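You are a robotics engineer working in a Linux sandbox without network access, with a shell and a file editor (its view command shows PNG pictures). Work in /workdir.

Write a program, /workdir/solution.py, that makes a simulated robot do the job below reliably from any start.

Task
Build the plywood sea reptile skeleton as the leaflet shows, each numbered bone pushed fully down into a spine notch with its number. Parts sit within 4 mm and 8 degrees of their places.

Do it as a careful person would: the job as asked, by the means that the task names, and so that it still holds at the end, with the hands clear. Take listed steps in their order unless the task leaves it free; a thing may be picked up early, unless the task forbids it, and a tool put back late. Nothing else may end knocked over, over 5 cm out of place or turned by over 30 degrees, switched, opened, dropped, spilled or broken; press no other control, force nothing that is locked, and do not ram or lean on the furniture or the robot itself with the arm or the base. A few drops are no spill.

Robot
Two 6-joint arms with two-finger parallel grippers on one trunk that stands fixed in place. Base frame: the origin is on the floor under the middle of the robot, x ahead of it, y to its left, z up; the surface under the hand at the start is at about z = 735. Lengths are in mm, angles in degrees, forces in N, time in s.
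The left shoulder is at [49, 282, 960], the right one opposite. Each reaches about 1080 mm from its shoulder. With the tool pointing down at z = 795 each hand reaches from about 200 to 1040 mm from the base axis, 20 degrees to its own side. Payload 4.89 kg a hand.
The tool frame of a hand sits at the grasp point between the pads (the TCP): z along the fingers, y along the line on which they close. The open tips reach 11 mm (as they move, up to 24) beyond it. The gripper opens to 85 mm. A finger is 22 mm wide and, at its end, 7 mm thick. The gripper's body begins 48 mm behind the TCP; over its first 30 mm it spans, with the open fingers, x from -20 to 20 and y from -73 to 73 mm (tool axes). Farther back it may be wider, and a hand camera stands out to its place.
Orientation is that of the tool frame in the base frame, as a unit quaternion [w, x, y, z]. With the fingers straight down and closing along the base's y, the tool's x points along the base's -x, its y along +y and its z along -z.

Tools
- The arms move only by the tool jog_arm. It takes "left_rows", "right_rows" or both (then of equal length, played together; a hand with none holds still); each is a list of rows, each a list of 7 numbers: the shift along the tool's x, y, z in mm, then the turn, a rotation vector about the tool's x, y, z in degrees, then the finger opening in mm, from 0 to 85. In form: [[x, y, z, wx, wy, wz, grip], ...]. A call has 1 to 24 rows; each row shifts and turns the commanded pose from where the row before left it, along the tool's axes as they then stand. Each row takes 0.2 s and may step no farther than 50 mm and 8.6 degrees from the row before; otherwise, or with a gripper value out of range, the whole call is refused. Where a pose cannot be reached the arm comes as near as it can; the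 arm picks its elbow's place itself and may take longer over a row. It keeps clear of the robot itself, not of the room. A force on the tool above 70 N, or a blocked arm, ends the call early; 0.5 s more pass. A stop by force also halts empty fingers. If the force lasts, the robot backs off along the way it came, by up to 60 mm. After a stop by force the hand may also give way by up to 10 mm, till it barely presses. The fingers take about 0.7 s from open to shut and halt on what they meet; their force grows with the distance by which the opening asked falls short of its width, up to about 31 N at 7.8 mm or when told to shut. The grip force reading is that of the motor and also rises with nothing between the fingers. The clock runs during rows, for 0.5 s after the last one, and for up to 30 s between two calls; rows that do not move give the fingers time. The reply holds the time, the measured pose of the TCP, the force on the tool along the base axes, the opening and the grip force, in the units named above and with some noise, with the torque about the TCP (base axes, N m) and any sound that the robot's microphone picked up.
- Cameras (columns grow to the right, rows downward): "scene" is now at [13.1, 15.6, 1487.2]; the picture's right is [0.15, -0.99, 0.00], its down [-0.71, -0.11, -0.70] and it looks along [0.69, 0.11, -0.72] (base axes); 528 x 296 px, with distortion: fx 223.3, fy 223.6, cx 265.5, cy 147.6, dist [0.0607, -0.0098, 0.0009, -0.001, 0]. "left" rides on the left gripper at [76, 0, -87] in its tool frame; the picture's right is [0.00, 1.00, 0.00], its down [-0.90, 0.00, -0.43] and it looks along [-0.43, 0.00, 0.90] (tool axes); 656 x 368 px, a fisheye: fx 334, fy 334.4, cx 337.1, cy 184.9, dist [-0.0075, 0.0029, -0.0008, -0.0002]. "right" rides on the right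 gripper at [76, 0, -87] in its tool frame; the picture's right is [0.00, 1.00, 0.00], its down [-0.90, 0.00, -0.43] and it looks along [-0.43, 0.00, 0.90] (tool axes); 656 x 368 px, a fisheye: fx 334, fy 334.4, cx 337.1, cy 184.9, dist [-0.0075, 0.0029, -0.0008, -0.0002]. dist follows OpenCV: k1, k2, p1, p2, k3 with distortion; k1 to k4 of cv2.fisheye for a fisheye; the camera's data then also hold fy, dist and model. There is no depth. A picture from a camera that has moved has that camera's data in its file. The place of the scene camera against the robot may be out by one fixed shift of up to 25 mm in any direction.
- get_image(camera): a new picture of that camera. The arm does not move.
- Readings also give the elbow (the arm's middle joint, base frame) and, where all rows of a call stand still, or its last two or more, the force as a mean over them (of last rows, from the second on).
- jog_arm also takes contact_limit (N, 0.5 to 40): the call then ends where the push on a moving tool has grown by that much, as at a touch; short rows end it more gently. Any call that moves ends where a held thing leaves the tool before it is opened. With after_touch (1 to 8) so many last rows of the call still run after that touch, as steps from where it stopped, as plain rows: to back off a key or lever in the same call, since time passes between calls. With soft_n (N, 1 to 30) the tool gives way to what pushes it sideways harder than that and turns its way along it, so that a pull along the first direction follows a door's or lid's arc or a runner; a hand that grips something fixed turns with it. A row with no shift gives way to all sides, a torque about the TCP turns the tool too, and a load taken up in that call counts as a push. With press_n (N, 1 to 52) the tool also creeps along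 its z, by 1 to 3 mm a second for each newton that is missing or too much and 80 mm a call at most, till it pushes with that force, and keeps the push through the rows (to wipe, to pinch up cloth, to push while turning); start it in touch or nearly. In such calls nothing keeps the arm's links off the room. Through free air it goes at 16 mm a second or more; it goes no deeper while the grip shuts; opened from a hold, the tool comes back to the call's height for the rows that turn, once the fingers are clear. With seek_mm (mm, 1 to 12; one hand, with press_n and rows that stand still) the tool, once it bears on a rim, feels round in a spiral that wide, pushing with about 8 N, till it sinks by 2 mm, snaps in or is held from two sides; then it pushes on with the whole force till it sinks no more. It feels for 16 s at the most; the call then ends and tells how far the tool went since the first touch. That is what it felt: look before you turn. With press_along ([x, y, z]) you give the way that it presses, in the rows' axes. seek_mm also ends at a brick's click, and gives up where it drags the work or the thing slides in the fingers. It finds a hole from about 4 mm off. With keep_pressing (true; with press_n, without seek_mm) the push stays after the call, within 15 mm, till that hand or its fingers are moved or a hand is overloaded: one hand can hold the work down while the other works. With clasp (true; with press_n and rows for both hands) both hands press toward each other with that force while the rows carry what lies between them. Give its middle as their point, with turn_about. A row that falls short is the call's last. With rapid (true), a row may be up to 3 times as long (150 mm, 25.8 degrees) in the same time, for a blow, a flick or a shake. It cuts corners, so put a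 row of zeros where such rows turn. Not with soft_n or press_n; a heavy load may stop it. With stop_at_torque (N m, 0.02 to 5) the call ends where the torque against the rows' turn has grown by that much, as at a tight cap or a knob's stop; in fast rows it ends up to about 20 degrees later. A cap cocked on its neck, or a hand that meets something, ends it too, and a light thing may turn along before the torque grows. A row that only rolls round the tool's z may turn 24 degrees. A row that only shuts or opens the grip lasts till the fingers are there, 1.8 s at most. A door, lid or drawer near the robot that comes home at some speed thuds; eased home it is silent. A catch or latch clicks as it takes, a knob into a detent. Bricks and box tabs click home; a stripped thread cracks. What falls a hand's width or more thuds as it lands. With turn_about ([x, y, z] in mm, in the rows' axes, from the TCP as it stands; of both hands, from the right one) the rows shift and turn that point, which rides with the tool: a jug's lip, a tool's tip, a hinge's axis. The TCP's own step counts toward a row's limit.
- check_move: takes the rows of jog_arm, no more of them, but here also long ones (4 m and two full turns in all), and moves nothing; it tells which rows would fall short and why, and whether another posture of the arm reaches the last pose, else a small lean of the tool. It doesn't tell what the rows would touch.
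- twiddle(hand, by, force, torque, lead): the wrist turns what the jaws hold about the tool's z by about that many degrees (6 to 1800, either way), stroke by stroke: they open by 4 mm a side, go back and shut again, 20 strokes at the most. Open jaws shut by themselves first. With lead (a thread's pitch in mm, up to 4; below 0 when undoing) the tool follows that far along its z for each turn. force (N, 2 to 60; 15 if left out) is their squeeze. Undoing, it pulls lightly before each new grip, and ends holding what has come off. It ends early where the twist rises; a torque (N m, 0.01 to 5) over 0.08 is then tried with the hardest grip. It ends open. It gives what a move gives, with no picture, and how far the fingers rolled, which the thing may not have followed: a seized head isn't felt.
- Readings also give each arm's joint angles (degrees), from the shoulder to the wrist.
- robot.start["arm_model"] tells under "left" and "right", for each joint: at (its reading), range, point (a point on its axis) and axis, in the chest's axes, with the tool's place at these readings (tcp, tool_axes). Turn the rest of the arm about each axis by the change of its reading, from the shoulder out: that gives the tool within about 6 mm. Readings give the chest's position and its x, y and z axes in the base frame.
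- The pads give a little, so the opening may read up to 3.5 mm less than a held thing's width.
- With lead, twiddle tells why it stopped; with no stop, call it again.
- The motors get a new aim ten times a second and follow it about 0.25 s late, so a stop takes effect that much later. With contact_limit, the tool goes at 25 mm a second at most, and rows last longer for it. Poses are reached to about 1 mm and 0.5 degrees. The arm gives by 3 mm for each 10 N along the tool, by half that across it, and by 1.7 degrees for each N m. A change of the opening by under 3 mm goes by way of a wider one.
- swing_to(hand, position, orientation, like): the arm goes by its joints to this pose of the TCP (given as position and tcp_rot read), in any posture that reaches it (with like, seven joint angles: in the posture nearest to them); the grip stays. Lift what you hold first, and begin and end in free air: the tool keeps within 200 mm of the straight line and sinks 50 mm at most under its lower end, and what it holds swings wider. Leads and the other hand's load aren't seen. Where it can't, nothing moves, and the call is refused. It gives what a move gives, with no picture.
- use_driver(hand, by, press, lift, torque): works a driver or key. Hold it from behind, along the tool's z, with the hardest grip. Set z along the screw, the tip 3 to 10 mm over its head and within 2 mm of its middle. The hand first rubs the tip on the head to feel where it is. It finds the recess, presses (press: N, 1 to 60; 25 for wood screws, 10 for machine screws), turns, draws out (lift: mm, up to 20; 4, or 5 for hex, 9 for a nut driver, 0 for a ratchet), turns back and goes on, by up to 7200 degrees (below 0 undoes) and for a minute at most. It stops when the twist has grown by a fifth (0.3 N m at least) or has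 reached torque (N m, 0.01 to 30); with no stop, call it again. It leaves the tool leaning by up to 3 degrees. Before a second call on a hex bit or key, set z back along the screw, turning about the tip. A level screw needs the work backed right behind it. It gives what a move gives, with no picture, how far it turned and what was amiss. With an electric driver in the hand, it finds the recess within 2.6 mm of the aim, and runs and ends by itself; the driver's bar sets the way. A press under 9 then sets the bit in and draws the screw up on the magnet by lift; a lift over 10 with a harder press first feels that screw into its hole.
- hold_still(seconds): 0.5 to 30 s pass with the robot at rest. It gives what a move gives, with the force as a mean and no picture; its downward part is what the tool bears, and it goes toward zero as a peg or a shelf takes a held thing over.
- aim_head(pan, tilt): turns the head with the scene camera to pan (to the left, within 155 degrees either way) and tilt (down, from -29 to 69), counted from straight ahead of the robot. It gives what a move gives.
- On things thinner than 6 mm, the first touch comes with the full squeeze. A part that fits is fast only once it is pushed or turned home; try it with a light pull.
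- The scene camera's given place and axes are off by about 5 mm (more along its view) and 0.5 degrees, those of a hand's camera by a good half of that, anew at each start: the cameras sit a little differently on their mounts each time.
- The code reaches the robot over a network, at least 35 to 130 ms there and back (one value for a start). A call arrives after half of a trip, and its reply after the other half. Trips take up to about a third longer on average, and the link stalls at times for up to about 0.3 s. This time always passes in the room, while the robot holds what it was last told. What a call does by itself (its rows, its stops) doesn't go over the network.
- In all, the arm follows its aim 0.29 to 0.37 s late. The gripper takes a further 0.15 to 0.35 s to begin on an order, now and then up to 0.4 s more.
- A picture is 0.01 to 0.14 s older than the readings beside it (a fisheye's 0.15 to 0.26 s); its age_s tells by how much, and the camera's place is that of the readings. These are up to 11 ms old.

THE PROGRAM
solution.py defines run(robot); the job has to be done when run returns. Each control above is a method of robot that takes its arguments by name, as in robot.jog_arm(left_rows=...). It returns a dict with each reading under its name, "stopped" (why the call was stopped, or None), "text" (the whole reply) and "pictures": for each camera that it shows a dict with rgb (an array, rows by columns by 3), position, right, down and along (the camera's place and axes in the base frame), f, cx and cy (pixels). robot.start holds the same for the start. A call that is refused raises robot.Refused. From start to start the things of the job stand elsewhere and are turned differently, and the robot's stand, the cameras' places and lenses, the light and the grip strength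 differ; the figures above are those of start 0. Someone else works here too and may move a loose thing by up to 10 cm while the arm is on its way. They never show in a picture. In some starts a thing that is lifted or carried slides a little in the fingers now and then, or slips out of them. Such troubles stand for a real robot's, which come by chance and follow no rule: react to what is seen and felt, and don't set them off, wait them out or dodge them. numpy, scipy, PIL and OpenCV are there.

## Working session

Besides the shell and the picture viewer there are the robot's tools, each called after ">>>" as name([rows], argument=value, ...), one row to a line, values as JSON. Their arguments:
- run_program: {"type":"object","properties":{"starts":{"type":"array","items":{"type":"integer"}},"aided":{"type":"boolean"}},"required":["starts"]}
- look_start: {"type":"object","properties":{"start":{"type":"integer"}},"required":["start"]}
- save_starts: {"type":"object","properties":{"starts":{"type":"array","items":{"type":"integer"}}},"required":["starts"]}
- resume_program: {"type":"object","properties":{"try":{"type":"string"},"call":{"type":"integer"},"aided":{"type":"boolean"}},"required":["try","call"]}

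Start 0 reads:
time: 0.0
left_position: [652.2, 236.8, 1039.6]
left_tcp_rot: [0.0, 0.0, 1.0, 0.0]
left_force: [0.3, 0.4, 0.5]
left_wrist_torque: [-0.01, 0.0, -0.01]
left_width: 85.1
left_gripper_force: 0.1
left_joint angles: [4.7, 16.8, 0.0, 85.8, 102.6, 90.0, 4.7]
left_elbow: [180.3, 404.0, 1367.3]
right_position: [523.9, -199.4, 1029.8]
right_tcp_rot: [0.0, 0.0, 1.0, 0.0]
right_force: [0.4, 0.7, 0.5]
right_wrist_torque: [-0.03, -0.02, 0.01]
right_width: 85.5
right_gripper_force: 0.0
right_joint angles: [10.3, 2.7, 0.0, 104.0, 106.7, 90.0, 10.3]
right_elbow: [78.9, -409.1, 1384.9]
chest position: [0.1, 0.0, 960.2]
chest axes: [[1.0, 0.0, 0.0], [0.0, 1.0, 0.0], [0.0, 0.0, 1.0]]
head pan, tilt: [8.9, 46.0]
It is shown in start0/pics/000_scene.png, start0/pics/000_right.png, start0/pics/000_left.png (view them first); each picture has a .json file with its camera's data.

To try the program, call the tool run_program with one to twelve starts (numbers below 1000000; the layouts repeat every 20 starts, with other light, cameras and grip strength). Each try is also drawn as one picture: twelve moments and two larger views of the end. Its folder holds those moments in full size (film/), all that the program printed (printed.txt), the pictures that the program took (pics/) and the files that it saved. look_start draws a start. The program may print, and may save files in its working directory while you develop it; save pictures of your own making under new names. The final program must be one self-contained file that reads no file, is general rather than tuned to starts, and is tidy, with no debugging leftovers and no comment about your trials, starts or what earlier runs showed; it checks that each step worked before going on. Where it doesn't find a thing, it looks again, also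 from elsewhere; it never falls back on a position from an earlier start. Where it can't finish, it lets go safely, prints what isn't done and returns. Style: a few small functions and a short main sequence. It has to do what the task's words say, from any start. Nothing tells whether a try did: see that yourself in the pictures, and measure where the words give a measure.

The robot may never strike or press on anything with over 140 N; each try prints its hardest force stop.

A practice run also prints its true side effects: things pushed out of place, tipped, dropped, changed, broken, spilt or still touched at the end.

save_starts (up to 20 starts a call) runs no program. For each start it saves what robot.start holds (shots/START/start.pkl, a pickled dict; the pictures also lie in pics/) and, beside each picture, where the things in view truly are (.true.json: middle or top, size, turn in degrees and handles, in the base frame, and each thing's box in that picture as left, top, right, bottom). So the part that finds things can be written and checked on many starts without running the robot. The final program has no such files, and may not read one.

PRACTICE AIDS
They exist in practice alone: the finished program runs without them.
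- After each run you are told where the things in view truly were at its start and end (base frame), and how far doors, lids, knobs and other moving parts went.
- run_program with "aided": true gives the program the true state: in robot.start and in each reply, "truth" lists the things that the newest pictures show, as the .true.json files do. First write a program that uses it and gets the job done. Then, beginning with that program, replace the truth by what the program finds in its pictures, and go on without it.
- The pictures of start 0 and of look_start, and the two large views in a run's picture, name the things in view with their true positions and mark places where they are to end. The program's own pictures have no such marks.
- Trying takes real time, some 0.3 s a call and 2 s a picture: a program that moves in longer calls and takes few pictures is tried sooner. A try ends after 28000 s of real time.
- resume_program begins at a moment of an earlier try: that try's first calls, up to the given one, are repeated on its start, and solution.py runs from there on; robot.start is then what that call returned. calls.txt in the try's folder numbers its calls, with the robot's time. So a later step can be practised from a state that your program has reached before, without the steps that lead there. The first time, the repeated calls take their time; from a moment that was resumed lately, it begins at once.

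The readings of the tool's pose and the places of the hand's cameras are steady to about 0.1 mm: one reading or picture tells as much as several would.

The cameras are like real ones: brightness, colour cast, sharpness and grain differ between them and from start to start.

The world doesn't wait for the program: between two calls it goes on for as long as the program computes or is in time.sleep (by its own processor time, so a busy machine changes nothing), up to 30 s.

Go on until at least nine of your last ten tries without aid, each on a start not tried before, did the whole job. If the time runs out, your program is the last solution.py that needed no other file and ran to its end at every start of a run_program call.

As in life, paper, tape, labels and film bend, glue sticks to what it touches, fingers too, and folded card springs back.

```bash
cd /workdir; ls -laR . | head -50; cat start0/pics/*.json; nproc; free -g; python3 -V; pip list 2>/dev/null
```

```text
.:
total 16
drwxr-xr-x  4 agent agent 4096 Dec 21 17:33 .
drwxr-xr-x 22 root  root  4096 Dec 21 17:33 ..
drwxr-xr-x  2 agent agent 4096 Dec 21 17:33 pics
drwxr-xr-x  3 agent agent 4096 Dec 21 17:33 start0

./pics:
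total 8
drwxr-xr-x 2 agent agent 4096 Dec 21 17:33 .
drwxr-xr-x 4 agent agent 4096 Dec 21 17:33 ..

./start0:
total 12
drwxr-xr-x 3 agent agent 4096 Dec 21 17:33 .
drwxr-xr-x 4 agent agent 4096 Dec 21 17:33 ..
drwxr-xr-x 2 agent agent 4096 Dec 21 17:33 pics

./start0/pics:
total 844
drwxr-xr-x 2 agent agent   4096 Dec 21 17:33 .
drwxr-xr-x 3 agent agent   4096 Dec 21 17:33 ..
-rw-r--r-- 1 agent agent    271 Jan  1  1970 000_left.json
-rw-r--r-- 1 agent agent 319310 Jan  1  1970 000_left.png
-rw-r--r-- 1 agent agent    268 Jan  1  1970 000_right.json
-rw-r--r-- 1 agent agent 302179 Jan  1  1970 000_right.png
-rw-r--r-- 1 agent agent    272 Jan  1  1970 000_scene.json
-rw-r--r-- 1 agent agent 218491 Jan  1  1970 000_scene.png
{"position": [575.5, 235.6, 1126.4], "right": [0.0002, 1.0, 0.0005], "down": [0.9025, -0.0004, 0.4307], "along": [0.4307, 0.0004, -0.9025], "f": 334.0, "cx": 337.1, "cy": 184.9, "fy": 334.4, "dist": [-0.0075, 0.0029, -0.0008, -0.0002], "model": "fisheye", "age_s": 0.168}{"position": [447.5, -200.0, 1116.3], "right": [-0.0, 1.0, 0.0007], "down": [0.9024, -0.0004, 0.431], "along": [0.431, 0.0006, -0.9024], "f": 334.0, "cx": 337.1, "cy": 184.9, "fy": 334.4, "dist": [-0.0075, 0.0029, -0.0008, -0.0002], "model": "fisheye", "age_s": 0.205}{"position": [13.1, 15.6, 1487.2], "right": [0.1549, -0.9879, 0.0], "down": [-0.7101, -0.1113, -0.6952], "along": [0.6869, 0.1077, -0.7188], "f": 223.3, "cx": 265.5, "cy": 147.6, "fy": 223.6, "dist": [0.0607, -0.0098, 0.0009, -0.001, 0], "model": "radial", "age_s": 0.043}2
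               total        used        free      shared  buff/cache   available
Mem:               3           0           3           0           0           3
Swap:              0           0           0
Python 3.13.15
```

View /workdir/start0/pics/000_scene.png

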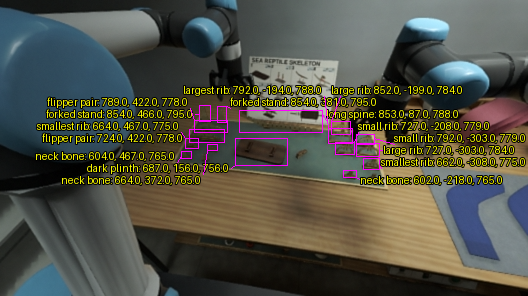

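View /workdir/start0/pics/000_right.png

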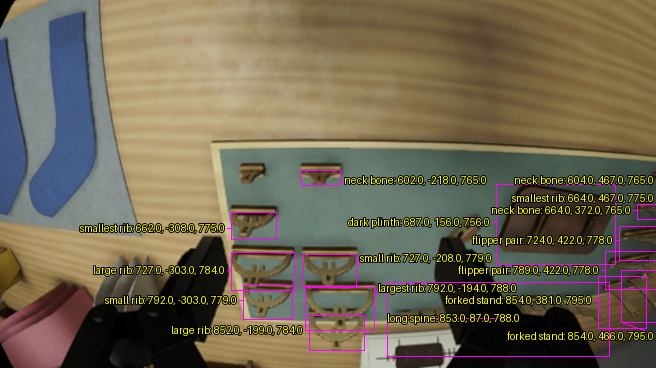

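View /workdir/start0/pics/000_left.png

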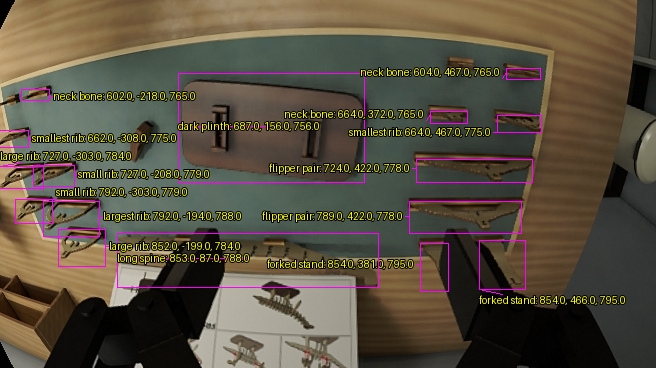

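>>> save_starts(starts=[0,1,2,3,4,5,6,7,8,9,10,11,12,13,14,15,16,17,18,19])

```text
shots/0: start.pkl, pics/000_scene.true.json, pics/000_right.true.json, pics/000_left.true.json
shots/1: start.pkl, pics/000_scene.true.json, pics/000_right.true.json, pics/000_left.true.json
shots/2: start.pkl, pics/000_scene.true.json, pics/000_right.true.json, pics/000_left.true.json
shots/3: start.pkl, pics/000_scene.true.json, pics/000_right.true.json, pics/000_left.true.json
shots/4: start.pkl, pics/000_scene.true.json, pics/000_right.true.json, pics/000_left.true.json
shots/5: start.pkl, pics/000_scene.true.json, pics/000_right.true.json, pics/000_left.true.json
shots/6: start.pkl, pics/000_scene.true.json, pics/000_right.true.json, pics/000_left.true.json
shots/7: start.pkl, pics/000_scene.true.json, pics/000_right.true.json, pics/000_left.true.json
shots/8: start.pkl, pics/000_scene.true.json, pics/000_right.true.json, pics/000_left.true.json
shots/9: start.pkl, pics/000_scene.true.json, pics/000_right.true.json, pics/000_left.true.json
shots/10: start.pkl, pics/000_scene.true.json, pics/000_right.true.json, pics/000_left.true.json
shots/11: start.pkl, pics/000_scene.true.json, pics/000_right.true.json, pics/000_left.true.json
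shots/12: start.pkl, pics/000_scene.true.json, pics/000_right.true.json, pics/000_left.true.json
shots/13: start.pkl, pics/000_scene.true.json, pics/000_right.true.json, pics/000_left.true.json
shots/14: start.pkl, pics/000_scene.true.json, pics/000_right.true.json, pics/000_left.true.json
shots/15: start.pkl, pics/000_scene.true.json, pics/000_right.true.json, pics/000_left.true.json
shots/16: start.pkl, pics/000_scene.true.json, pics/000_right.true.json, pics/000_left.true.json
shots/17: start.pkl, pics/000_scene.true.json, pics/000_right.true.json, pics/000_left.true.json
shots/18: start.pkl, pics/000_scene.true.json, pics/000_right.true.json, pics/000_left.true.json
shots/19: start.pkl, pics/000_scene.true.json, pics/000_right.true.json, pics/000_left.true.json
```

```bash
cd /workdir; ls -R shots/0; cat shots/0/pics/000_scene.true.json; echo; python3 -c "
import pickle,pprint
s=pickle.load(open('shots/0/start.pkl','rb'))
for k,v in s.items():
    if k=='pictures':
        for c,p in v.items(): print(c,{a:(b if a!='rgb' else b.shape) for a,b in p.items()})
    else: print(k,':',v)
"; python3 -c "
import numpy,scipy,cv2,PIL;print(numpy.__version__,scipy.__version__,cv2.__version__,PIL.__version__)
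import importlib
for m in ['matplotlib','sklearn','torch','skimage','numba']:
    try: importlib.import_module(m); print(m)
    except Exception as e: print('no',m)
"
```

```text
shots/0:
pics
start.pkl

shots/0/pics:
000_left.json
000_left.png
000_left.true.json
000_right.json
000_right.png
000_right.true.json
000_scene.json
000_scene.png
000_scene.true.json
{"time_s": 0.0, "things": [{"name": "dark plinth", "centre": [687.0, 156.0, 756.0], "size": [220.0, 110.0, 25.0], "yaw": -97.0, "tilt": 0, "foot_top_z": [744.0, 769.0], "box": [235, 138, 287, 165]}, {"name": "forked stand", "centre": [854.0, 381.0, 795.0], "size": [40.0, 4.0, 103.0], "yaw": -90.0, "tilt": 0, "foot_top_z": [744.0, 847.0], "box": [217, 106, 226, 122]}, {"name": "forked stand", "centre": [854.0, 466.0, 795.0], "size": [40.0, 4.0, 103.0], "yaw": -90.0, "tilt": 0, "foot_top_z": [744.0, 847.0], "box": [199, 105, 210, 121]}, {"name": "long spine", "centre": [853.0, 87.0, 788.0], "size": [402.0, 4.0, 89.0], "yaw": -90.0, "tilt": 0, "foot_top_z": [744.0, 833.0], "box": [239, 110, 322, 132]}, {"name": "neck bone", "centre": [602.0, -218.0, 765.0], "size": [46.0, 4.0, 43.0], "yaw": -90.0, "tilt": 0, "foot_top_z": [744.0, 787.0], "box": [343, 170, 356, 177]}, {"name": "neck bone", "centre": [604.0, 467.0, 765.0], "size": [46.0, 4.0, 43.0], "yaw": -90.0, "tilt": 0, "foot_top_z": [744.0, 787.0], "box": [181, 151, 191, 158]}, {"name": "neck bone", "centre": [664.0, 372.0, 765.0], "size": [46.0, 4.0, 43.0], "yaw": -90.0, "tilt": 0, "foot_top_z": [744.0, 787.0], "box": [207, 144, 217, 150]}, {"name": "flipper pair", "centre": [789.0, 422.0, 778.0], "size": [172.0, 4.0, 68.0], "yaw": -90.0, "tilt": 0, "foot_top_z": [744.0, 812.0], "box": [194, 120, 227, 132]}, {"name": "flipper pair", "centre": [724.0, 422.0, 778.0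], "size": [172.0, 4.0, 68.0], "yaw": -90.0, "tilt": 0, "foot_top_z": [744.0, 812.0], "box": [189, 129, 224, 142]}, {"name": "smallest rib", "centre": [662.0, -308.0, 775.0], "size": [60.0, 4.0, 62.0], "yaw": -90.0, "tilt": 0, "foot_top_z": [744.0, 806.0], "box": [363, 158, 379, 169]}, {"name": "smallest rib", "centre": [664.0, 467.0, 775.0], "size": [60.0, 4.0, 62.0], "yaw": -90.0, "tilt": 0, "foot_top_z": [744.0, 806.0], "box": [185, 138, 198, 148]}, {"name": "small rib", "centre": [727.0, -208.0, 779.0], "size": [74.0, 4.0, 71.0], "yaw": -90.0, "tilt": 0, "foot_top_z": [744.0, 815.0], "box": [335, 142, 354, 154]}, {"name": "small rib", "centre": [792.0, -303.0, 779.0], "size": [74.0, 4.0, 71.0], "yaw": -90.0, "tilt": 0, "foot_top_z": [744.0, 815.0], "box": [356, 134, 374, 144]}, {"name": "large rib", "centre": [727.0, -303.0, 784.0], "size": [88.0, 4.0, 80.0], "yaw": -90.0, "tilt": 0, "foot_top_z": [744.0, 824.0], "box": [356, 143, 379, 156]}, {"name": "large rib", "centre": [852.0, -199.0, 784.0], "size": [88.0, 4.0, 80.0], "yaw": -90.0, "tilt": 0, "foot_top_z": [744.0, 824.0], "box": [331, 121, 350, 134]}, {"name": "largest rib", "centre": [792.0, -194.0, 788.0], "size": [102.0, 4.0, 89.0], "yaw": -90.0, "tilt": 0, "foot_top_z": [744.0, 833.0], "box": [328, 128, 352, 143]}]}
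stopped : None
text : time: 0.0
left_position: [652.2, 236.8, 1039.6]
left_tcp_rot: [0.0, 0.0, 1.0, 0.0]
left_force: [0.3, 0.4, 0.5]
left_wrist_torque: [-0.01, 0.0, -0.01]
left_width: 85.1
left_gripper_force: 0.1
left_joint angles: [4.7, 16.8, 0.0, 85.8, 102.6, 90.0, 4.7]
left_elbow: [180.3, 404.0, 1367.3]
right_position: [523.9, -199.4, 1029.8]
right_tcp_rot: [0.0, 0.0, 1.0, 0.0]
right_force: [0.4, 0.7, 0.5]
right_wrist_torque: [-0.03, -0.02, 0.01]
right_width: 85.5
right_gripper_force: 0.0
right_joint angles: [10.3, 2.7, 0.0, 104.0, 106.7, 90.0, 10.3]
right_elbow: [78.9, -409.1, 1384.9]
chest position: [0.1, 0.0, 960.2]
chest axes: [[1.0, 0.0, 0.0], [0.0, 1.0, 0.0], [0.0, 0.0, 1.0]]
head pan, tilt: [8.9, 46.0]
time : 0.0
left_position : [652.2, 236.8, 1039.6]
left_tcp_rot : [0.0, 0.0, 1.0, 0.0]
left_force : [0.3, 0.4, 0.5]
left_wrist_torque : [-0.01, 0.0, -0.01]
left_width : 85.1
left_gripper_force : 0.1
left_joint angles : [4.7, 16.8, 0.0, 85.8, 102.6, 90.0, 4.7]
left_elbow : [180.3, 404.0, 1367.3]
right_position : [523.9, -199.4, 1029.8]
right_tcp_rot : [0.0, 0.0, 1.0, 0.0]
right_force : [0.4, 0.7, 0.5]
right_wrist_torque : [-0.03, -0.02, 0.01]
right_width : 85.5
right_gripper_force : 0.0
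right_joint angles : [10.3, 2.7, 0.0, 104.0, 106.7, 90.0, 10.3]
right_elbow : [78.9, -409.1, 1384.9]
chest position : [0.1, 0.0, 960.2]
chest axes : [[1.0, 0.0, 0.0], [0.0, 1.0, 0.0], [0.0, 0.0, 1.0]]
head pan, tilt : [8.9, 46.0]
scene {'position': array([  13.1,   15.6, 1487.2]), 'right': array([ 0.1549, -0.9879,  0.    ]), 'down': array([-0.7101, -0.1113, -0.6952]), 'along': array([ 0.6869,  0.1077, -0.7188]), 'f': 223.3, 'cx': 265.5, 'cy': 147.6, 'fy': 223.6, 'dist': array([ 0.0607, -0.0098,  0.0009, -0.001 ,  0.    ]), 'model': 'radial', 'age_s': 0.043, 'rgb': (296, 528, 3)}
right {'position': array([ 447.5, -200. , 1116.3]), 'right': array([-0.e+00,  1.e+00,  7.e-04]), 'down': array([ 9.024e-01, -4.000e-04,  4.310e-01]), 'along': array([ 4.310e-01,  6.000e-04, -9.024e-01]), 'f': 334.0, 'cx': 337.1, 'cy': 184.9, 'fy': 334.4, 'dist': array([-0.0075,  0.0029, -0.0008, -0.0002]), 'model': 'fisheye', 'age_s': 0.205, 'rgb': (368, 656, 3)}
left {'position': array([ 575.5,  235.6, 1126.4]), 'right': array([2.e-04, 1.e+00, 5.e-04]), 'down': array([ 9.025e-01, -4.000e-04,  4.307e-01]), 'along': array([ 4.307e-01,  4.000e-04, -9.025e-01]), 'f': 334.0, 'cx': 337.1, 'cy': 184.9, 'fy': 334.4, 'dist': array([-0.0075,  0.0029, -0.0008, -0.0002]), 'model': 'fisheye', 'age_s': 0.168, 'rgb': (368, 656, 3)}
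arm_model : {'left': {'at': [4.71, 16.77, 0.0, 85.8, 102.57, 90.0, 4.7], 'range': [[-170.0, 170.0], [-95.0, 112.0], [0.0, 0.0], [2.0, 164.0], [-66.0, 273.0], [-170.0, 170.0], [-175.0, 175.0]], 'point': [[60.0, 420.0, 0.0], [48.7, 282.5, 0.0], [48.7, 282.5, 0.0], [181.6, 403.0, 406.9], [562.9, 371.6, 321.6], [552.5, 245.0, 321.6], [652.2, 236.8, 221.6]], 'axis': [[0.0, 0.0, -1.0], [0.082, 0.9966, 0.0], [0.0, 0.0, 0.0], [0.082, 0.9966, 0.0], [-0.082, -0.9966, 0.0], [0.9966, -0.082, -0.0001], [0.0001, 0.0, 1.0]], 'slides': [False, False, False, False, False, False, False], 'tcp': [652.2, 236.8, 79.6], 'tool_axes': [[-1.0, 0.0, 0.0001], [0.0, 1.0, 0.0], [-0.0001, 0.0, -1.0]]}, 'right': {'at': [10.3, 2.74, 0.0, 103.96, 106.7, 90.0, 10.3], 'range': [[-170.0, 170.0], [-95.0, 112.0], [0.0, 0.0], [2.0, 164.0], [-66.0, 273.0], [-170.0, 170.0], [-175.0, 175.0]], 'point': [[60.0, -420.0, 0.0], [35.3, -284.2, 0.0], [35.3, -284.2, 0.0], [78.7, -409.5, 424.5], [448.2, -342.3, 311.9], [425.4, -217.4, 311.9], [523.8, -199.5, 211.9]], 'axis': [[0.0, 0.0, 1.0], [-0.1788, 0.9839, 0.0], [0.0, 0.0, 0.0], [-0.1788, 0.9839, 0.0], [0.1788, -0.9839, 0.0], [-0.9839, -0.1788, 0.0], [0.0, 0.0, -1.0]], 'slides': [False, False, False, False, False, False, False], 'tcp': [523.8, -199.5, 69.9], 'tool_axes': [[-1.0, -0.0001, 0.0], [-0.0001, 1.0, 0.0], [0.0, 0.0, -1.0]]}}
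2.3.5 1.16.1 4.12.0 12.3.0
no matplotlib
no sklearn
no torch
no skimage
no numba
```

```bash
cd /workdir; mkdir -p v; python3 -c "
import cv2
for c in ['scene','left','right']:
    im=cv2.imread(f'shots/0/pics/000_{c}.png')
    cv2.imwrite(f'v/s0_{c}.png',cv2.resize(im,None,fx=2.5,fy=2.5,interpolation=cv2.INTER_CUBIC))
import json
for s in range(20):
    T={}
    for c in ['scene','left','right']:
        for t in json.load(open(f'shots/{s}/pics/000_{c}.true.json'))['things']:
            T[(t['name'],tuple(t['centre']))]=t
    print('start',s,len(T))
    for k in sorted(T): print('   ',k[0],k[1],T[k]['size'],T[k]['yaw'],T[k]['foot_top_z']) if s<4 else None
"
```

```text
start 0 16
    dark plinth (687.0, 156.0, 756.0) [220.0, 110.0, 25.0] -97.0 [744.0, 769.0]
    flipper pair (724.0, 422.0, 778.0) [172.0, 4.0, 68.0] -90.0 [744.0, 812.0]
    flipper pair (789.0, 422.0, 778.0) [172.0, 4.0, 68.0] -90.0 [744.0, 812.0]
    forked stand (854.0, 381.0, 795.0) [40.0, 4.0, 103.0] -90.0 [744.0, 847.0]
    forked stand (854.0, 466.0, 795.0) [40.0, 4.0, 103.0] -90.0 [744.0, 847.0]
    large rib (727.0, -303.0, 784.0) [88.0, 4.0, 80.0] -90.0 [744.0, 824.0]
    large rib (852.0, -199.0, 784.0) [88.0, 4.0, 80.0] -90.0 [744.0, 824.0]
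    largest rib (792.0, -194.0, 788.0) [102.0, 4.0, 89.0] -90.0 [744.0, 833.0]
    long spine (853.0, 87.0, 788.0) [402.0, 4.0, 89.0] -90.0 [744.0, 833.0]
    neck bone (602.0, -218.0, 765.0) [46.0, 4.0, 43.0] -90.0 [744.0, 787.0]
    neck bone (604.0, 467.0, 765.0) [46.0, 4.0, 43.0] -90.0 [744.0, 787.0]
    neck bone (664.0, 372.0, 765.0) [46.0, 4.0, 43.0] -90.0 [744.0, 787.0]
    small rib (727.0, -208.0, 779.0) [74.0, 4.0, 71.0] -90.0 [744.0, 815.0]
    small rib (792.0, -303.0, 779.0) [74.0, 4.0, 71.0] -90.0 [744.0, 815.0]
    smallest rib (662.0, -308.0, 775.0) [60.0, 4.0, 62.0] -90.0 [744.0, 806.0]
    smallest rib (664.0, 467.0, 775.0) [60.0, 4.0, 62.0] -90.0 [744.0, 806.0]
start 1 16
    dark plinth (411.0, 48.0, 753.0) [220.0, 110.0, 25.0] 1.0 [735.0, 772.0]
    flipper pair (625.0, 414.0, 778.0) [172.0, 4.0, 68.0] -90.0 [744.0, 812.0]
    flipper pair (690.0, 414.0, 778.0) [172.0, 4.0, 68.0] -90.0 [744.0, 812.0]
    forked stand (755.0, 374.0, 795.0) [40.0, 4.0, 103.0] -90.0 [744.0, 847.0]
    forked stand (755.0, 459.0, 795.0) [40.0, 4.0, 103.0] -90.0 [744.0, 847.0]
    large rib (627.0, -311.0, 784.0) [88.0, 4.0, 80.0] -90.0 [744.0, 824.0]
    large rib (752.0, -206.0, 784.0) [88.0, 4.0, 80.0] -90.0 [744.0, 824.0]
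    largest rib (692.0, -201.0, 788.0) [102.0, 4.0, 89.0] -90.0 [744.0, 833.0]
    long spine (753.0, 80.0, 788.0) [402.0, 4.0, 89.0] -90.0 [744.0, 833.0]
    neck bone (502.0, -225.0, 765.0) [46.0, 4.0, 43.0] -90.0 [744.0, 787.0]
    neck bone (505.0, 460.0, 765.0) [46.0, 4.0, 43.0] -90.0 [744.0, 787.0]
    neck bone (564.0, 365.0, 765.0) [46.0, 4.0, 43.0] -90.0 [744.0, 787.0]
    small rib (627.0, -216.0, 779.0) [74.0, 4.0, 71.0] -90.0 [744.0, 815.0]
    small rib (692.0, -311.0, 779.0) [74.0, 4.0, 71.0] -90.0 [744.0, 815.0]
    smallest rib (562.0, -315.0, 775.0) [60.0, 4.0, 62.0] -90.0 [744.0, 806.0]
    smallest rib (565.0, 460.0, 775.0) [60.0, 4.0, 62.0] -90.0 [744.0, 806.0]
start 2 16
    dark plinth (517.0, -41.0, 756.0) [220.0, 110.0, 25.0] -152.0 [744.0, 769.0]
    flipper pair (607.0, 385.0, 778.0) [172.0, 4.0, 68.0] -90.0 [744.0, 812.0]
    flipper pair (672.0, 385.0, 778.0) [172.0, 4.0, 68.0] -90.0 [744.0, 812.0]
    forked stand (737.0, 345.0, 795.0) [40.0, 4.0, 103.0] -90.0 [744.0, 847.0]
    forked stand (737.0, 430.0, 795.0) [40.0, 4.0, 103.0] -90.0 [744.0, 847.0]
    large rib (611.0, -340.0, 784.0) [88.0, 4.0, 80.0] -90.0 [744.0, 824.0]
    large rib (736.0, -235.0, 784.0) [88.0, 4.0, 80.0] -90.0 [744.0, 824.0]
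    largest rib (676.0, -230.0, 788.0) [102.0, 4.0, 89.0] -90.0 [744.0, 833.0]
    long spine (737.0, 51.0, 788.0) [402.0, 4.0, 89.0] -90.0 [744.0, 833.0]
    neck bone (486.0, -255.0, 765.0) [46.0, 4.0, 43.0] -90.0 [744.0, 787.0]
    neck bone (487.0, 430.0, 765.0) [46.0, 4.0, 43.0] -90.0 [744.0, 787.0]
    neck bone (547.0, 335.0, 765.0) [46.0, 4.0, 43.0] -90.0 [744.0, 787.0]
    small rib (611.0, -245.0, 779.0) [74.0, 4.0, 71.0] -90.0 [744.0, 815.0]
    small rib (676.0, -340.0, 779.0) [74.0, 4.0, 71.0] -90.0 [744.0, 815.0]
    smallest rib (546.0, -345.0, 775.0) [60.0, 4.0, 62.0] -90.0 [744.0, 806.0]
    smallest rib (547.0, 430.0, 775.0) [60.0, 4.0, 62.0] -90.0 [744.0, 806.0]
start 3 16
    dark plinth (618.0, -9.0, 756.0) [220.0, 110.0, 25.0] -127.0 [744.0, 769.0]
    flipper pair (613.0, 300.0, 778.0) [172.0, 4.0, 68.0] -90.0 [744.0, 812.0]
    flipper pair (678.0, 300.0, 778.0) [172.0, 4.0, 68.0] -90.0 [744.0, 812.0]
    forked stand (743.0, 346.0, 795.0) [40.0, 4.0, 103.0] -90.0 [744.0, 847.0]
    forked stand (744.0, 261.0, 795.0) [40.0, 4.0, 103.0] -90.0 [744.0, 847.0]
    large rib (624.0, -425.0, 784.0) [88.0, 4.0, 80.0] -90.0 [744.0, 824.0]
    large rib (748.0, -319.0, 784.0) [88.0, 4.0, 80.0] -90.0 [744.0, 824.0]
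    largest rib (688.0, -315.0, 788.0) [102.0, 4.0, 89.0] -90.0 [744.0, 833.0]
    long spine (746.0, -33.0, 788.0) [402.0, 4.0, 89.0] -90.0 [744.0, 833.0]
    neck bone (493.0, 344.0, 765.0) [46.0, 4.0, 43.0] -90.0 [744.0, 787.0]
    neck bone (498.0, -341.0, 765.0) [46.0, 4.0, 43.0] -90.0 [744.0, 787.0]
    neck bone (554.0, 249.0, 765.0) [46.0, 4.0, 43.0] -90.0 [744.0, 787.0]
    small rib (623.0, -330.0, 779.0) [74.0, 4.0, 71.0] -90.0 [744.0, 815.0]
    small rib (689.0, -425.0, 779.0) [74.0, 4.0, 71.0] -90.0 [744.0, 815.0]
    smallest rib (553.0, 344.0, 775.0) [60.0, 4.0, 62.0] -90.0 [744.0, 806.0]
    smallest rib (559.0, -431.0, 775.0) [60.0, 4.0, 62.0] -90.0 [744.0, 806.0]
start 4 16
start 5 16
start 6 16
start 7 16
start 8 16
start 9 16
start 10 16
start 11 16
start 12 16
start 13 16
start 14 16
start 15 16
start 16 16
start 17 16
start 18 16
start 19 16
```

View /workdir/v/s0_scene.png

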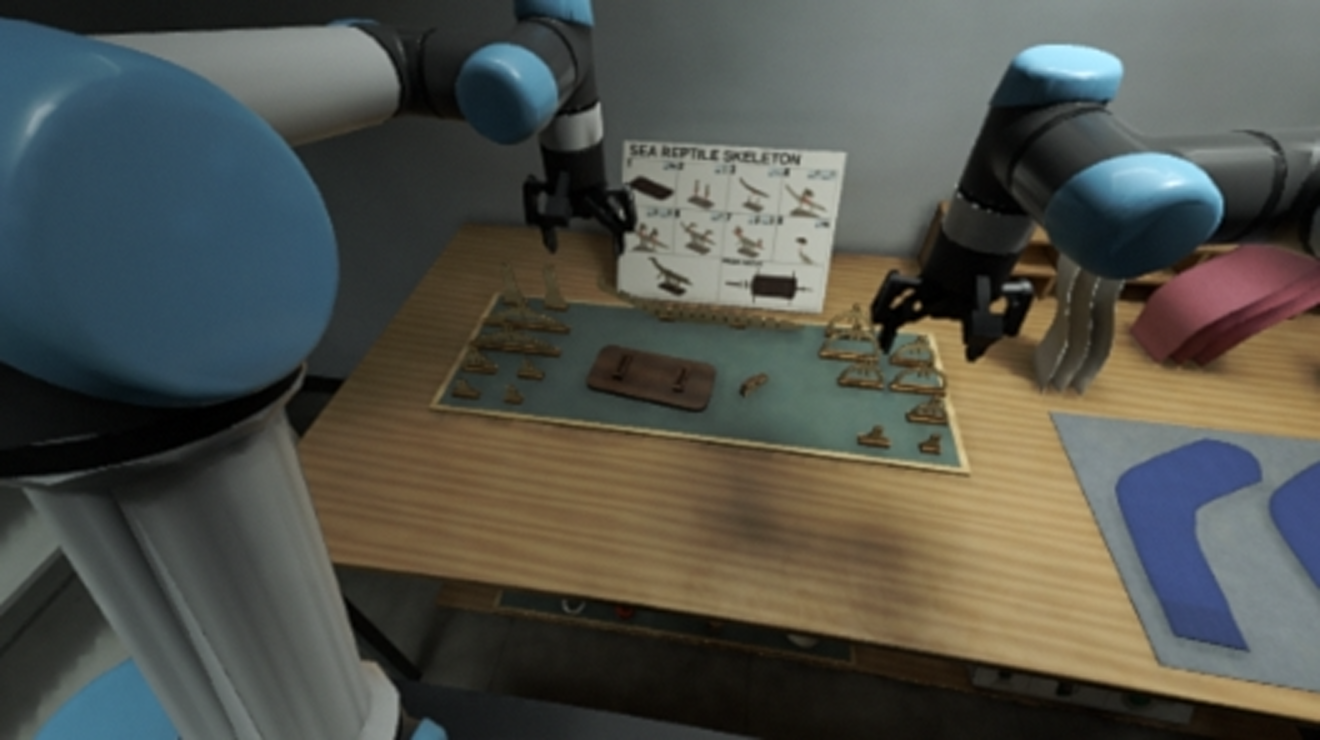

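View /workdir/v/s0_left.png

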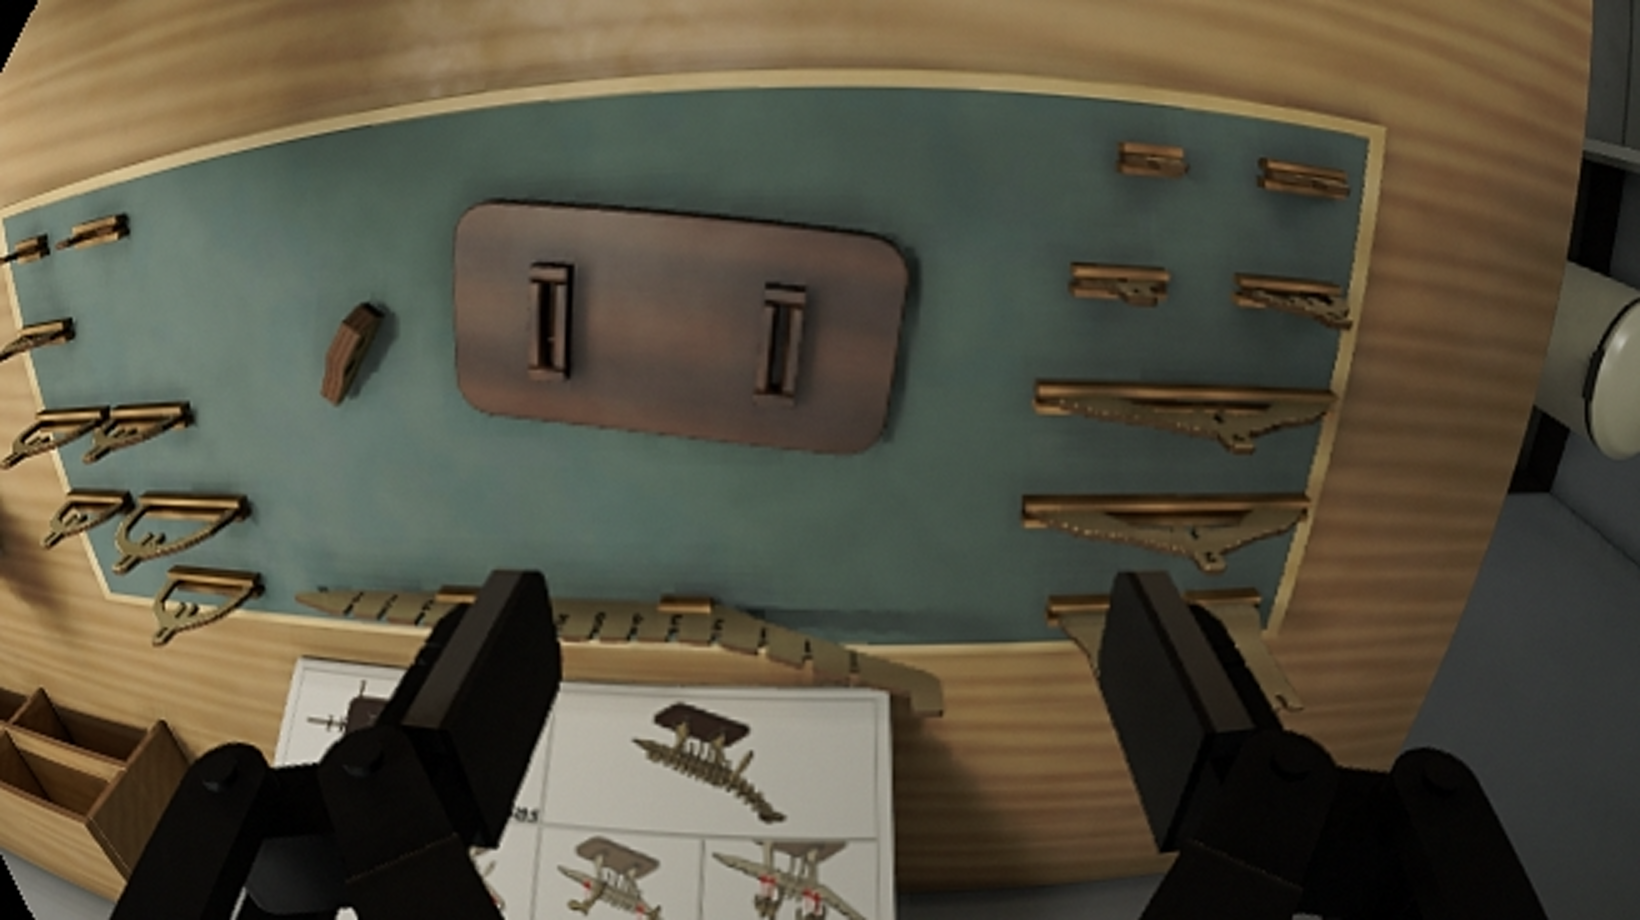

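View /workdir/v/s0_right.png

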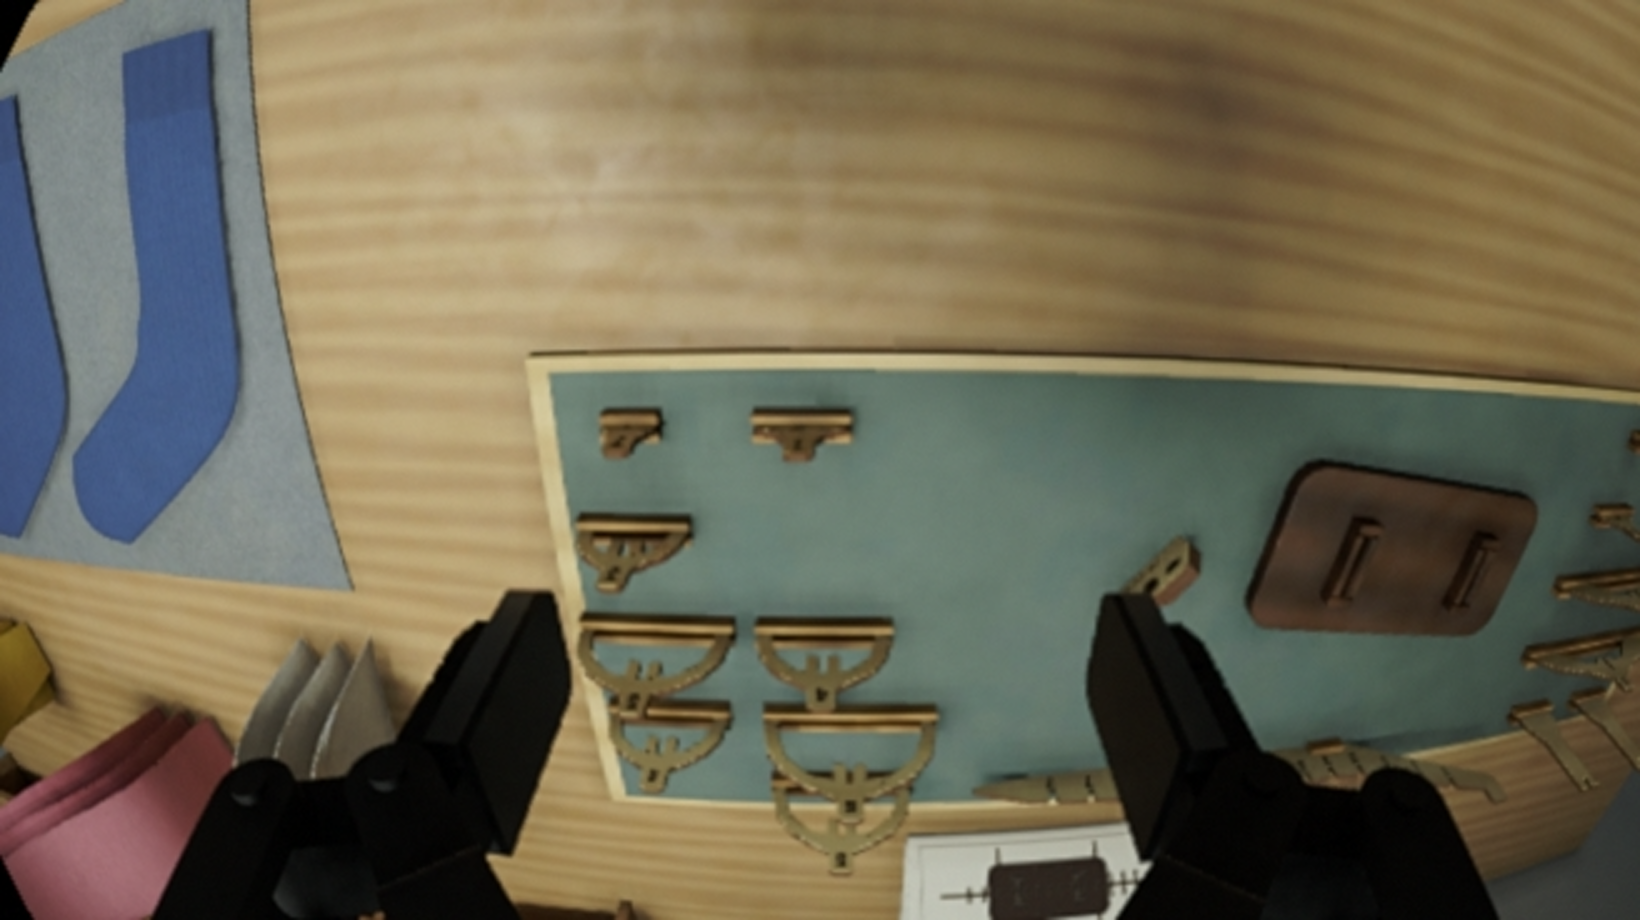

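>>> look_start(start=1)

```text
time: 0.0
left_position: [631.9, 236.1, 1010.0]
left_tcp_rot: [0.0, 0.0, 1.0, 0.0]
left_force: [0.1, -0.4, -0.6]
left_wrist_torque: [-0.01, -0.01, 0.03]
left_width: 85.1
left_gripper_force: 0.1
left_joint angles: [5.0, 15.3, 0.0, 92.3, 107.5, 90.0, 5.0]
left_elbow: [171.9, 404.1, 1368.1]
right_position: [547.5, -346.4, 1006.9]
right_tcp_rot: [0.0, 0.0, 1.0, 0.0]
right_force: [-0.4, 0.6, 0.0]
right_wrist_torque: [0.0, -0.02, -0.03]
right_width: 85.2
right_gripper_force: 0.1
right_joint angles: [-7.2, 0.9, 0.0, 109.4, 110.3, 90.0, -7.2]
right_elbow: [67.8, -414.5, 1385.9]
chest position: [-0.1, 0.0, 960.0]
chest axes: [[1.0, 0.0004, 0.0], [-0.0004, 1.0, 0.0], [0.0, 0.0, 1.0]]
head pan, tilt: [5.0, 53.5]
pictures: runs/002_start1/pics/000_scene.png, runs/002_start1/pics/000_right.png, runs/002_start1/pics/000_left.png
```

```bash
cd /workdir; python3 -c "
import json,pickle,cv2,numpy as np
ims=[]
for s in range(20):
    T={}
    for c in ['scene','left','right']:
        for t in json.load(open(f'shots/{s}/pics/000_{c}.true.json'))['things']:
            T[(t['name'],tuple(t['centre']))]=t
    st=pickle.load(open(f'shots/{s}/start.pkl','rb'))
    pl=[T[k] for k in T if k[0]=='dark plinth'][0]; sp=[T[k] for k in T if k[0]=='long spine'][0]
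    print(s,'plinth',pl['centre'],pl['yaw'],pl['tilt'],pl['foot_top_z'],'spine',sp['centre'],sp['yaw'],'L',st['left_position'],st['left_tcp_rot'],'R',st['right_position'],st['head pan, tilt'],st['chest position'], set(k[0] for k in T)-{'dark plinth','long spine','flipper pair','forked stand','large rib','largest rib','neck bone','small rib','smallest rib'})
    ims.append(cv2.imread(f'shots/{s}/pics/000_scene.png'))
print([i.shape for i in ims])
"
```

```text
0 plinth [687.0, 156.0, 756.0] -97.0 0 [744.0, 769.0] spine [853.0, 87.0, 788.0] -90.0 L [652.2, 236.8, 1039.6] [0.0, 0.0, 1.0, 0.0] R [523.9, -199.4, 1029.8] [8.9, 46.0] [0.1, 0.0, 960.2] set()
1 plinth [411.0, 48.0, 753.0] 1.0 3 [735.0, 772.0] spine [753.0, 80.0, 788.0] -90.0 L [631.9, 236.1, 1010.0] [0.0, 0.0, 1.0, 0.0] R [547.5, -346.4, 1006.9] [5.0, 53.5] [-0.1, 0.0, 960.0] set()
2 plinth [517.0, -41.0, 756.0] -152.0 0 [744.0, 769.0] spine [737.0, 51.0, 788.0] -90.0 L [545.1, 130.4, 1052.0] [0.0, 0.0, 1.0, 0.0] R [598.5, -409.4, 1072.1] [5.8, 51.2] [0.0, 0.0, 960.0] set()
3 plinth [618.0, -9.0, 756.0] -127.0 0 [744.0, 769.0] spine [746.0, -33.0, 788.0] -90.0 L [548.8, 113.4, 1075.5] [0.0, -0.001, 1.0, 0.0] R [527.2, -374.7, 1084.4] [-4.9, 49.5] [0.1, -0.0, 960.1] set()
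4 plinth [623.0, 137.0, 756.0] -143.0 0 [744.0, 769.0] spine [901.0, 21.0, 788.0] -90.0 L [567.1, 231.2, 1037.4] [0.0, 0.0, 1.0, 0.0] R [540.7, -262.6, 993.1] [-0.1, 46.7] [-0.1, -0.2, 960.1] set()
5 plinth [460.0, 38.0, 753.0] -61.0 3 [735.0, 771.0] spine [807.0, -44.0, 788.0] -90.0 L [548.9, 113.2, 1033.8] [0.0, -0.001, 1.0, 0.0] R [585.8, -363.2, 1046.3] [-7.4, 52.3] [-0.1, -0.1, 960.1] set()
6 plinth [475.0, 132.0, 756.0] 131.0 0 [744.0, 769.0] spine [721.0, 84.0, 788.0] -95.0 L [523.4, 200.7, 1029.9] [0.0, 0.0, 1.0, 0.0] R [639.1, -339.9, 1042.0] [11.4, 51.8] [-0.0, 0.0, 960.1] set()
7 plinth [438.0, -74.0, 753.0] 71.0 4 [735.0, 771.0] spine [785.0, -68.0, 788.0] -89.0 L [560.1, 24.5, 1050.0] [0.0, 0.0, 1.0, 0.0] R [517.5, -418.9, 987.7] [-7.4, 51.5] [0.1, -0.2, 960.1] set()
8 plinth [678.0, 174.0, 756.0] -103.0 0 [744.0, 769.0] spine [905.0, 106.0, 788.0] -90.0 L [645.2, 306.7, 1064.3] [0.0, 0.0, 1.0, 0.0] R [624.8, -270.1, 1036.5] [9.5, 49.2] [0.1, -0.1, 960.1] set()
9 plinth [455.0, -13.0, 756.0] 68.0 0 [744.0, 769.0] spine [726.0, 127.0, 788.0] -88.0 L [725.6, 305.7, 998.3] [0.0, 0.0, 1.0, 0.0] R [568.3, -340.2, 1027.3] [18.1, 46.8] [0.0, -0.1, 960.1] set()
10 plinth [471.0, 121.0, 755.0] 127.0 4 [734.0, 775.0] spine [785.0, 83.0, 788.0] -89.0 L [538.8, 154.7, 1056.5] [0.0, -0.001, 1.0, 0.0] R [628.8, -379.3, 1069.9] [4.0, 52.4] [0.1, 0.1, 960.1] set()
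11 plinth [535.0, 116.0, 756.0] -141.0 0 [744.0, 769.0] spine [741.0, 25.0, 788.0] -90.0 L [542.7, 141.8, 1050.1] [0.0, 0.0, 1.0, 0.0] R [499.5, -331.6, 1090.1] [-3.1, 51.1] [-0.1, -0.1, 960.0] set()
12 plinth [566.0, 74.0, 756.0] -21.0 0 [744.0, 769.0] spine [757.0, 55.0, 788.0] -90.0 L [545.3, 129.7, 1088.1] [0.0, 0.0, 1.0, 0.0] R [548.7, -337.4, 1030.2] [-1.1, 50.3] [0.0, 0.1, 959.9] set()
13 plinth [682.0, -52.0, 756.0] -161.0 0 [744.0, 769.0] spine [848.0, 11.0, 788.0] -90.0 L [537.0, 161.2, 1093.0] [0.0, 0.0, 1.0, 0.0] R [571.2, -441.8, 1074.6] [-2.3, 48.0] [-0.1, -0.1, 960.0] set()
14 plinth [604.0, 236.0, 756.0] -156.0 0 [744.0, 769.0] spine [752.0, 108.0, 788.0] -89.0 L [615.3, 282.0, 1058.7] [0.0, 0.0, 1.0, 0.0] R [600.7, -217.3, 1072.9] [7.3, 51.6] [0.1, -0.1, 960.1] set()
15 plinth [470.0, -38.0, 754.0] 166.0 3 [735.0, 773.0] spine [798.0, -63.0, 788.0] -90.0 L [560.6, 8.1, 1071.5] [0.0, 0.0, 1.0, 0.0] R [453.2, -420.2, 1092.5] [-6.7, 52.2] [-0.0, -0.1, 960.1] set()
16 plinth [411.0, -12.0, 754.0] -5.0 3 [735.0, 773.0] spine [735.0, 41.0, 788.0] -87.0 L [553.6, 87.2, 1071.8] [0.0, 0.0, 1.0, 0.0] R [520.5, -300.8, 1082.9] [2.0, 54.7] [0.0, -0.1, 960.1] set()
17 plinth [466.0, 147.0, 756.0] 175.0 0 [744.0, 769.0] spine [731.0, -15.0, 788.0] -88.0 L [581.9, 127.3, 1004.2] [0.0, 0.0, 1.0, 0.0] R [480.5, -357.5, 1008.0] [-0.7, 53.2] [-0.0, 0.0, 960.0] set()
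18 plinth [678.0, 35.0, 756.0] 75.0 0 [744.0, 769.0] spine [786.0, 5.0, 788.0] -90.0 L [554.7, 78.9, 1055.3] [0.0, 0.0, 1.0, 0.0] R [544.9, -301.9, 1033.8] [-4.9, 49.0] [-0.1, 0.1, 960.1] set()
19 plinth [415.0, 253.0, 756.0] -177.0 4 [735.0, 777.0] spine [716.0, 94.0, 788.0] -87.0 L [614.0, 216.8, 1021.6] [0.0, 0.0, 1.0, 0.0] R [618.3, -216.3, 1081.1] [8.8, 53.4] [0.0, -0.1, 959.7] set()
[(296, 528, 3), (296, 528, 3), (296, 528, 3), (296, 528, 3), (296, 528, 3), (296, 528, 3), (296, 528, 3), (296, 528, 3), (296, 528, 3), (296, 528, 3), (296, 528, 3), (296, 528, 3), (296, 528, 3), (296, 528, 3), (296, 528, 3), (296, 528, 3), (296, 528, 3), (296, 528, 3), (296, 528, 3), (296, 528, 3)]
```

```bash
cd /workdir; python3 -c "
import cv2,numpy as np
for part in range(2):
    ims=[]
    for s in range(part*10,part*10+10):
        im=cv2.imread(f'shots/{s}/pics/000_scene.png')[30:230,110:420]
        im=cv2.resize(im,None,fx=2,fy=2,interpolation=cv2.INTER_CUBIC)
        cv2.putText(im,str(s),(5,25),0,0.8,(0,255,255),2)
        ims.append(im)
    ims+= [np.zeros_like(ims[0])]*2
    cv2.imwrite(f'v/scenes{part}.png',np.vstack([np.hstack(ims[i*3:i*3+3]) for i in range(4)]))
"
```

```text
(no output)
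```

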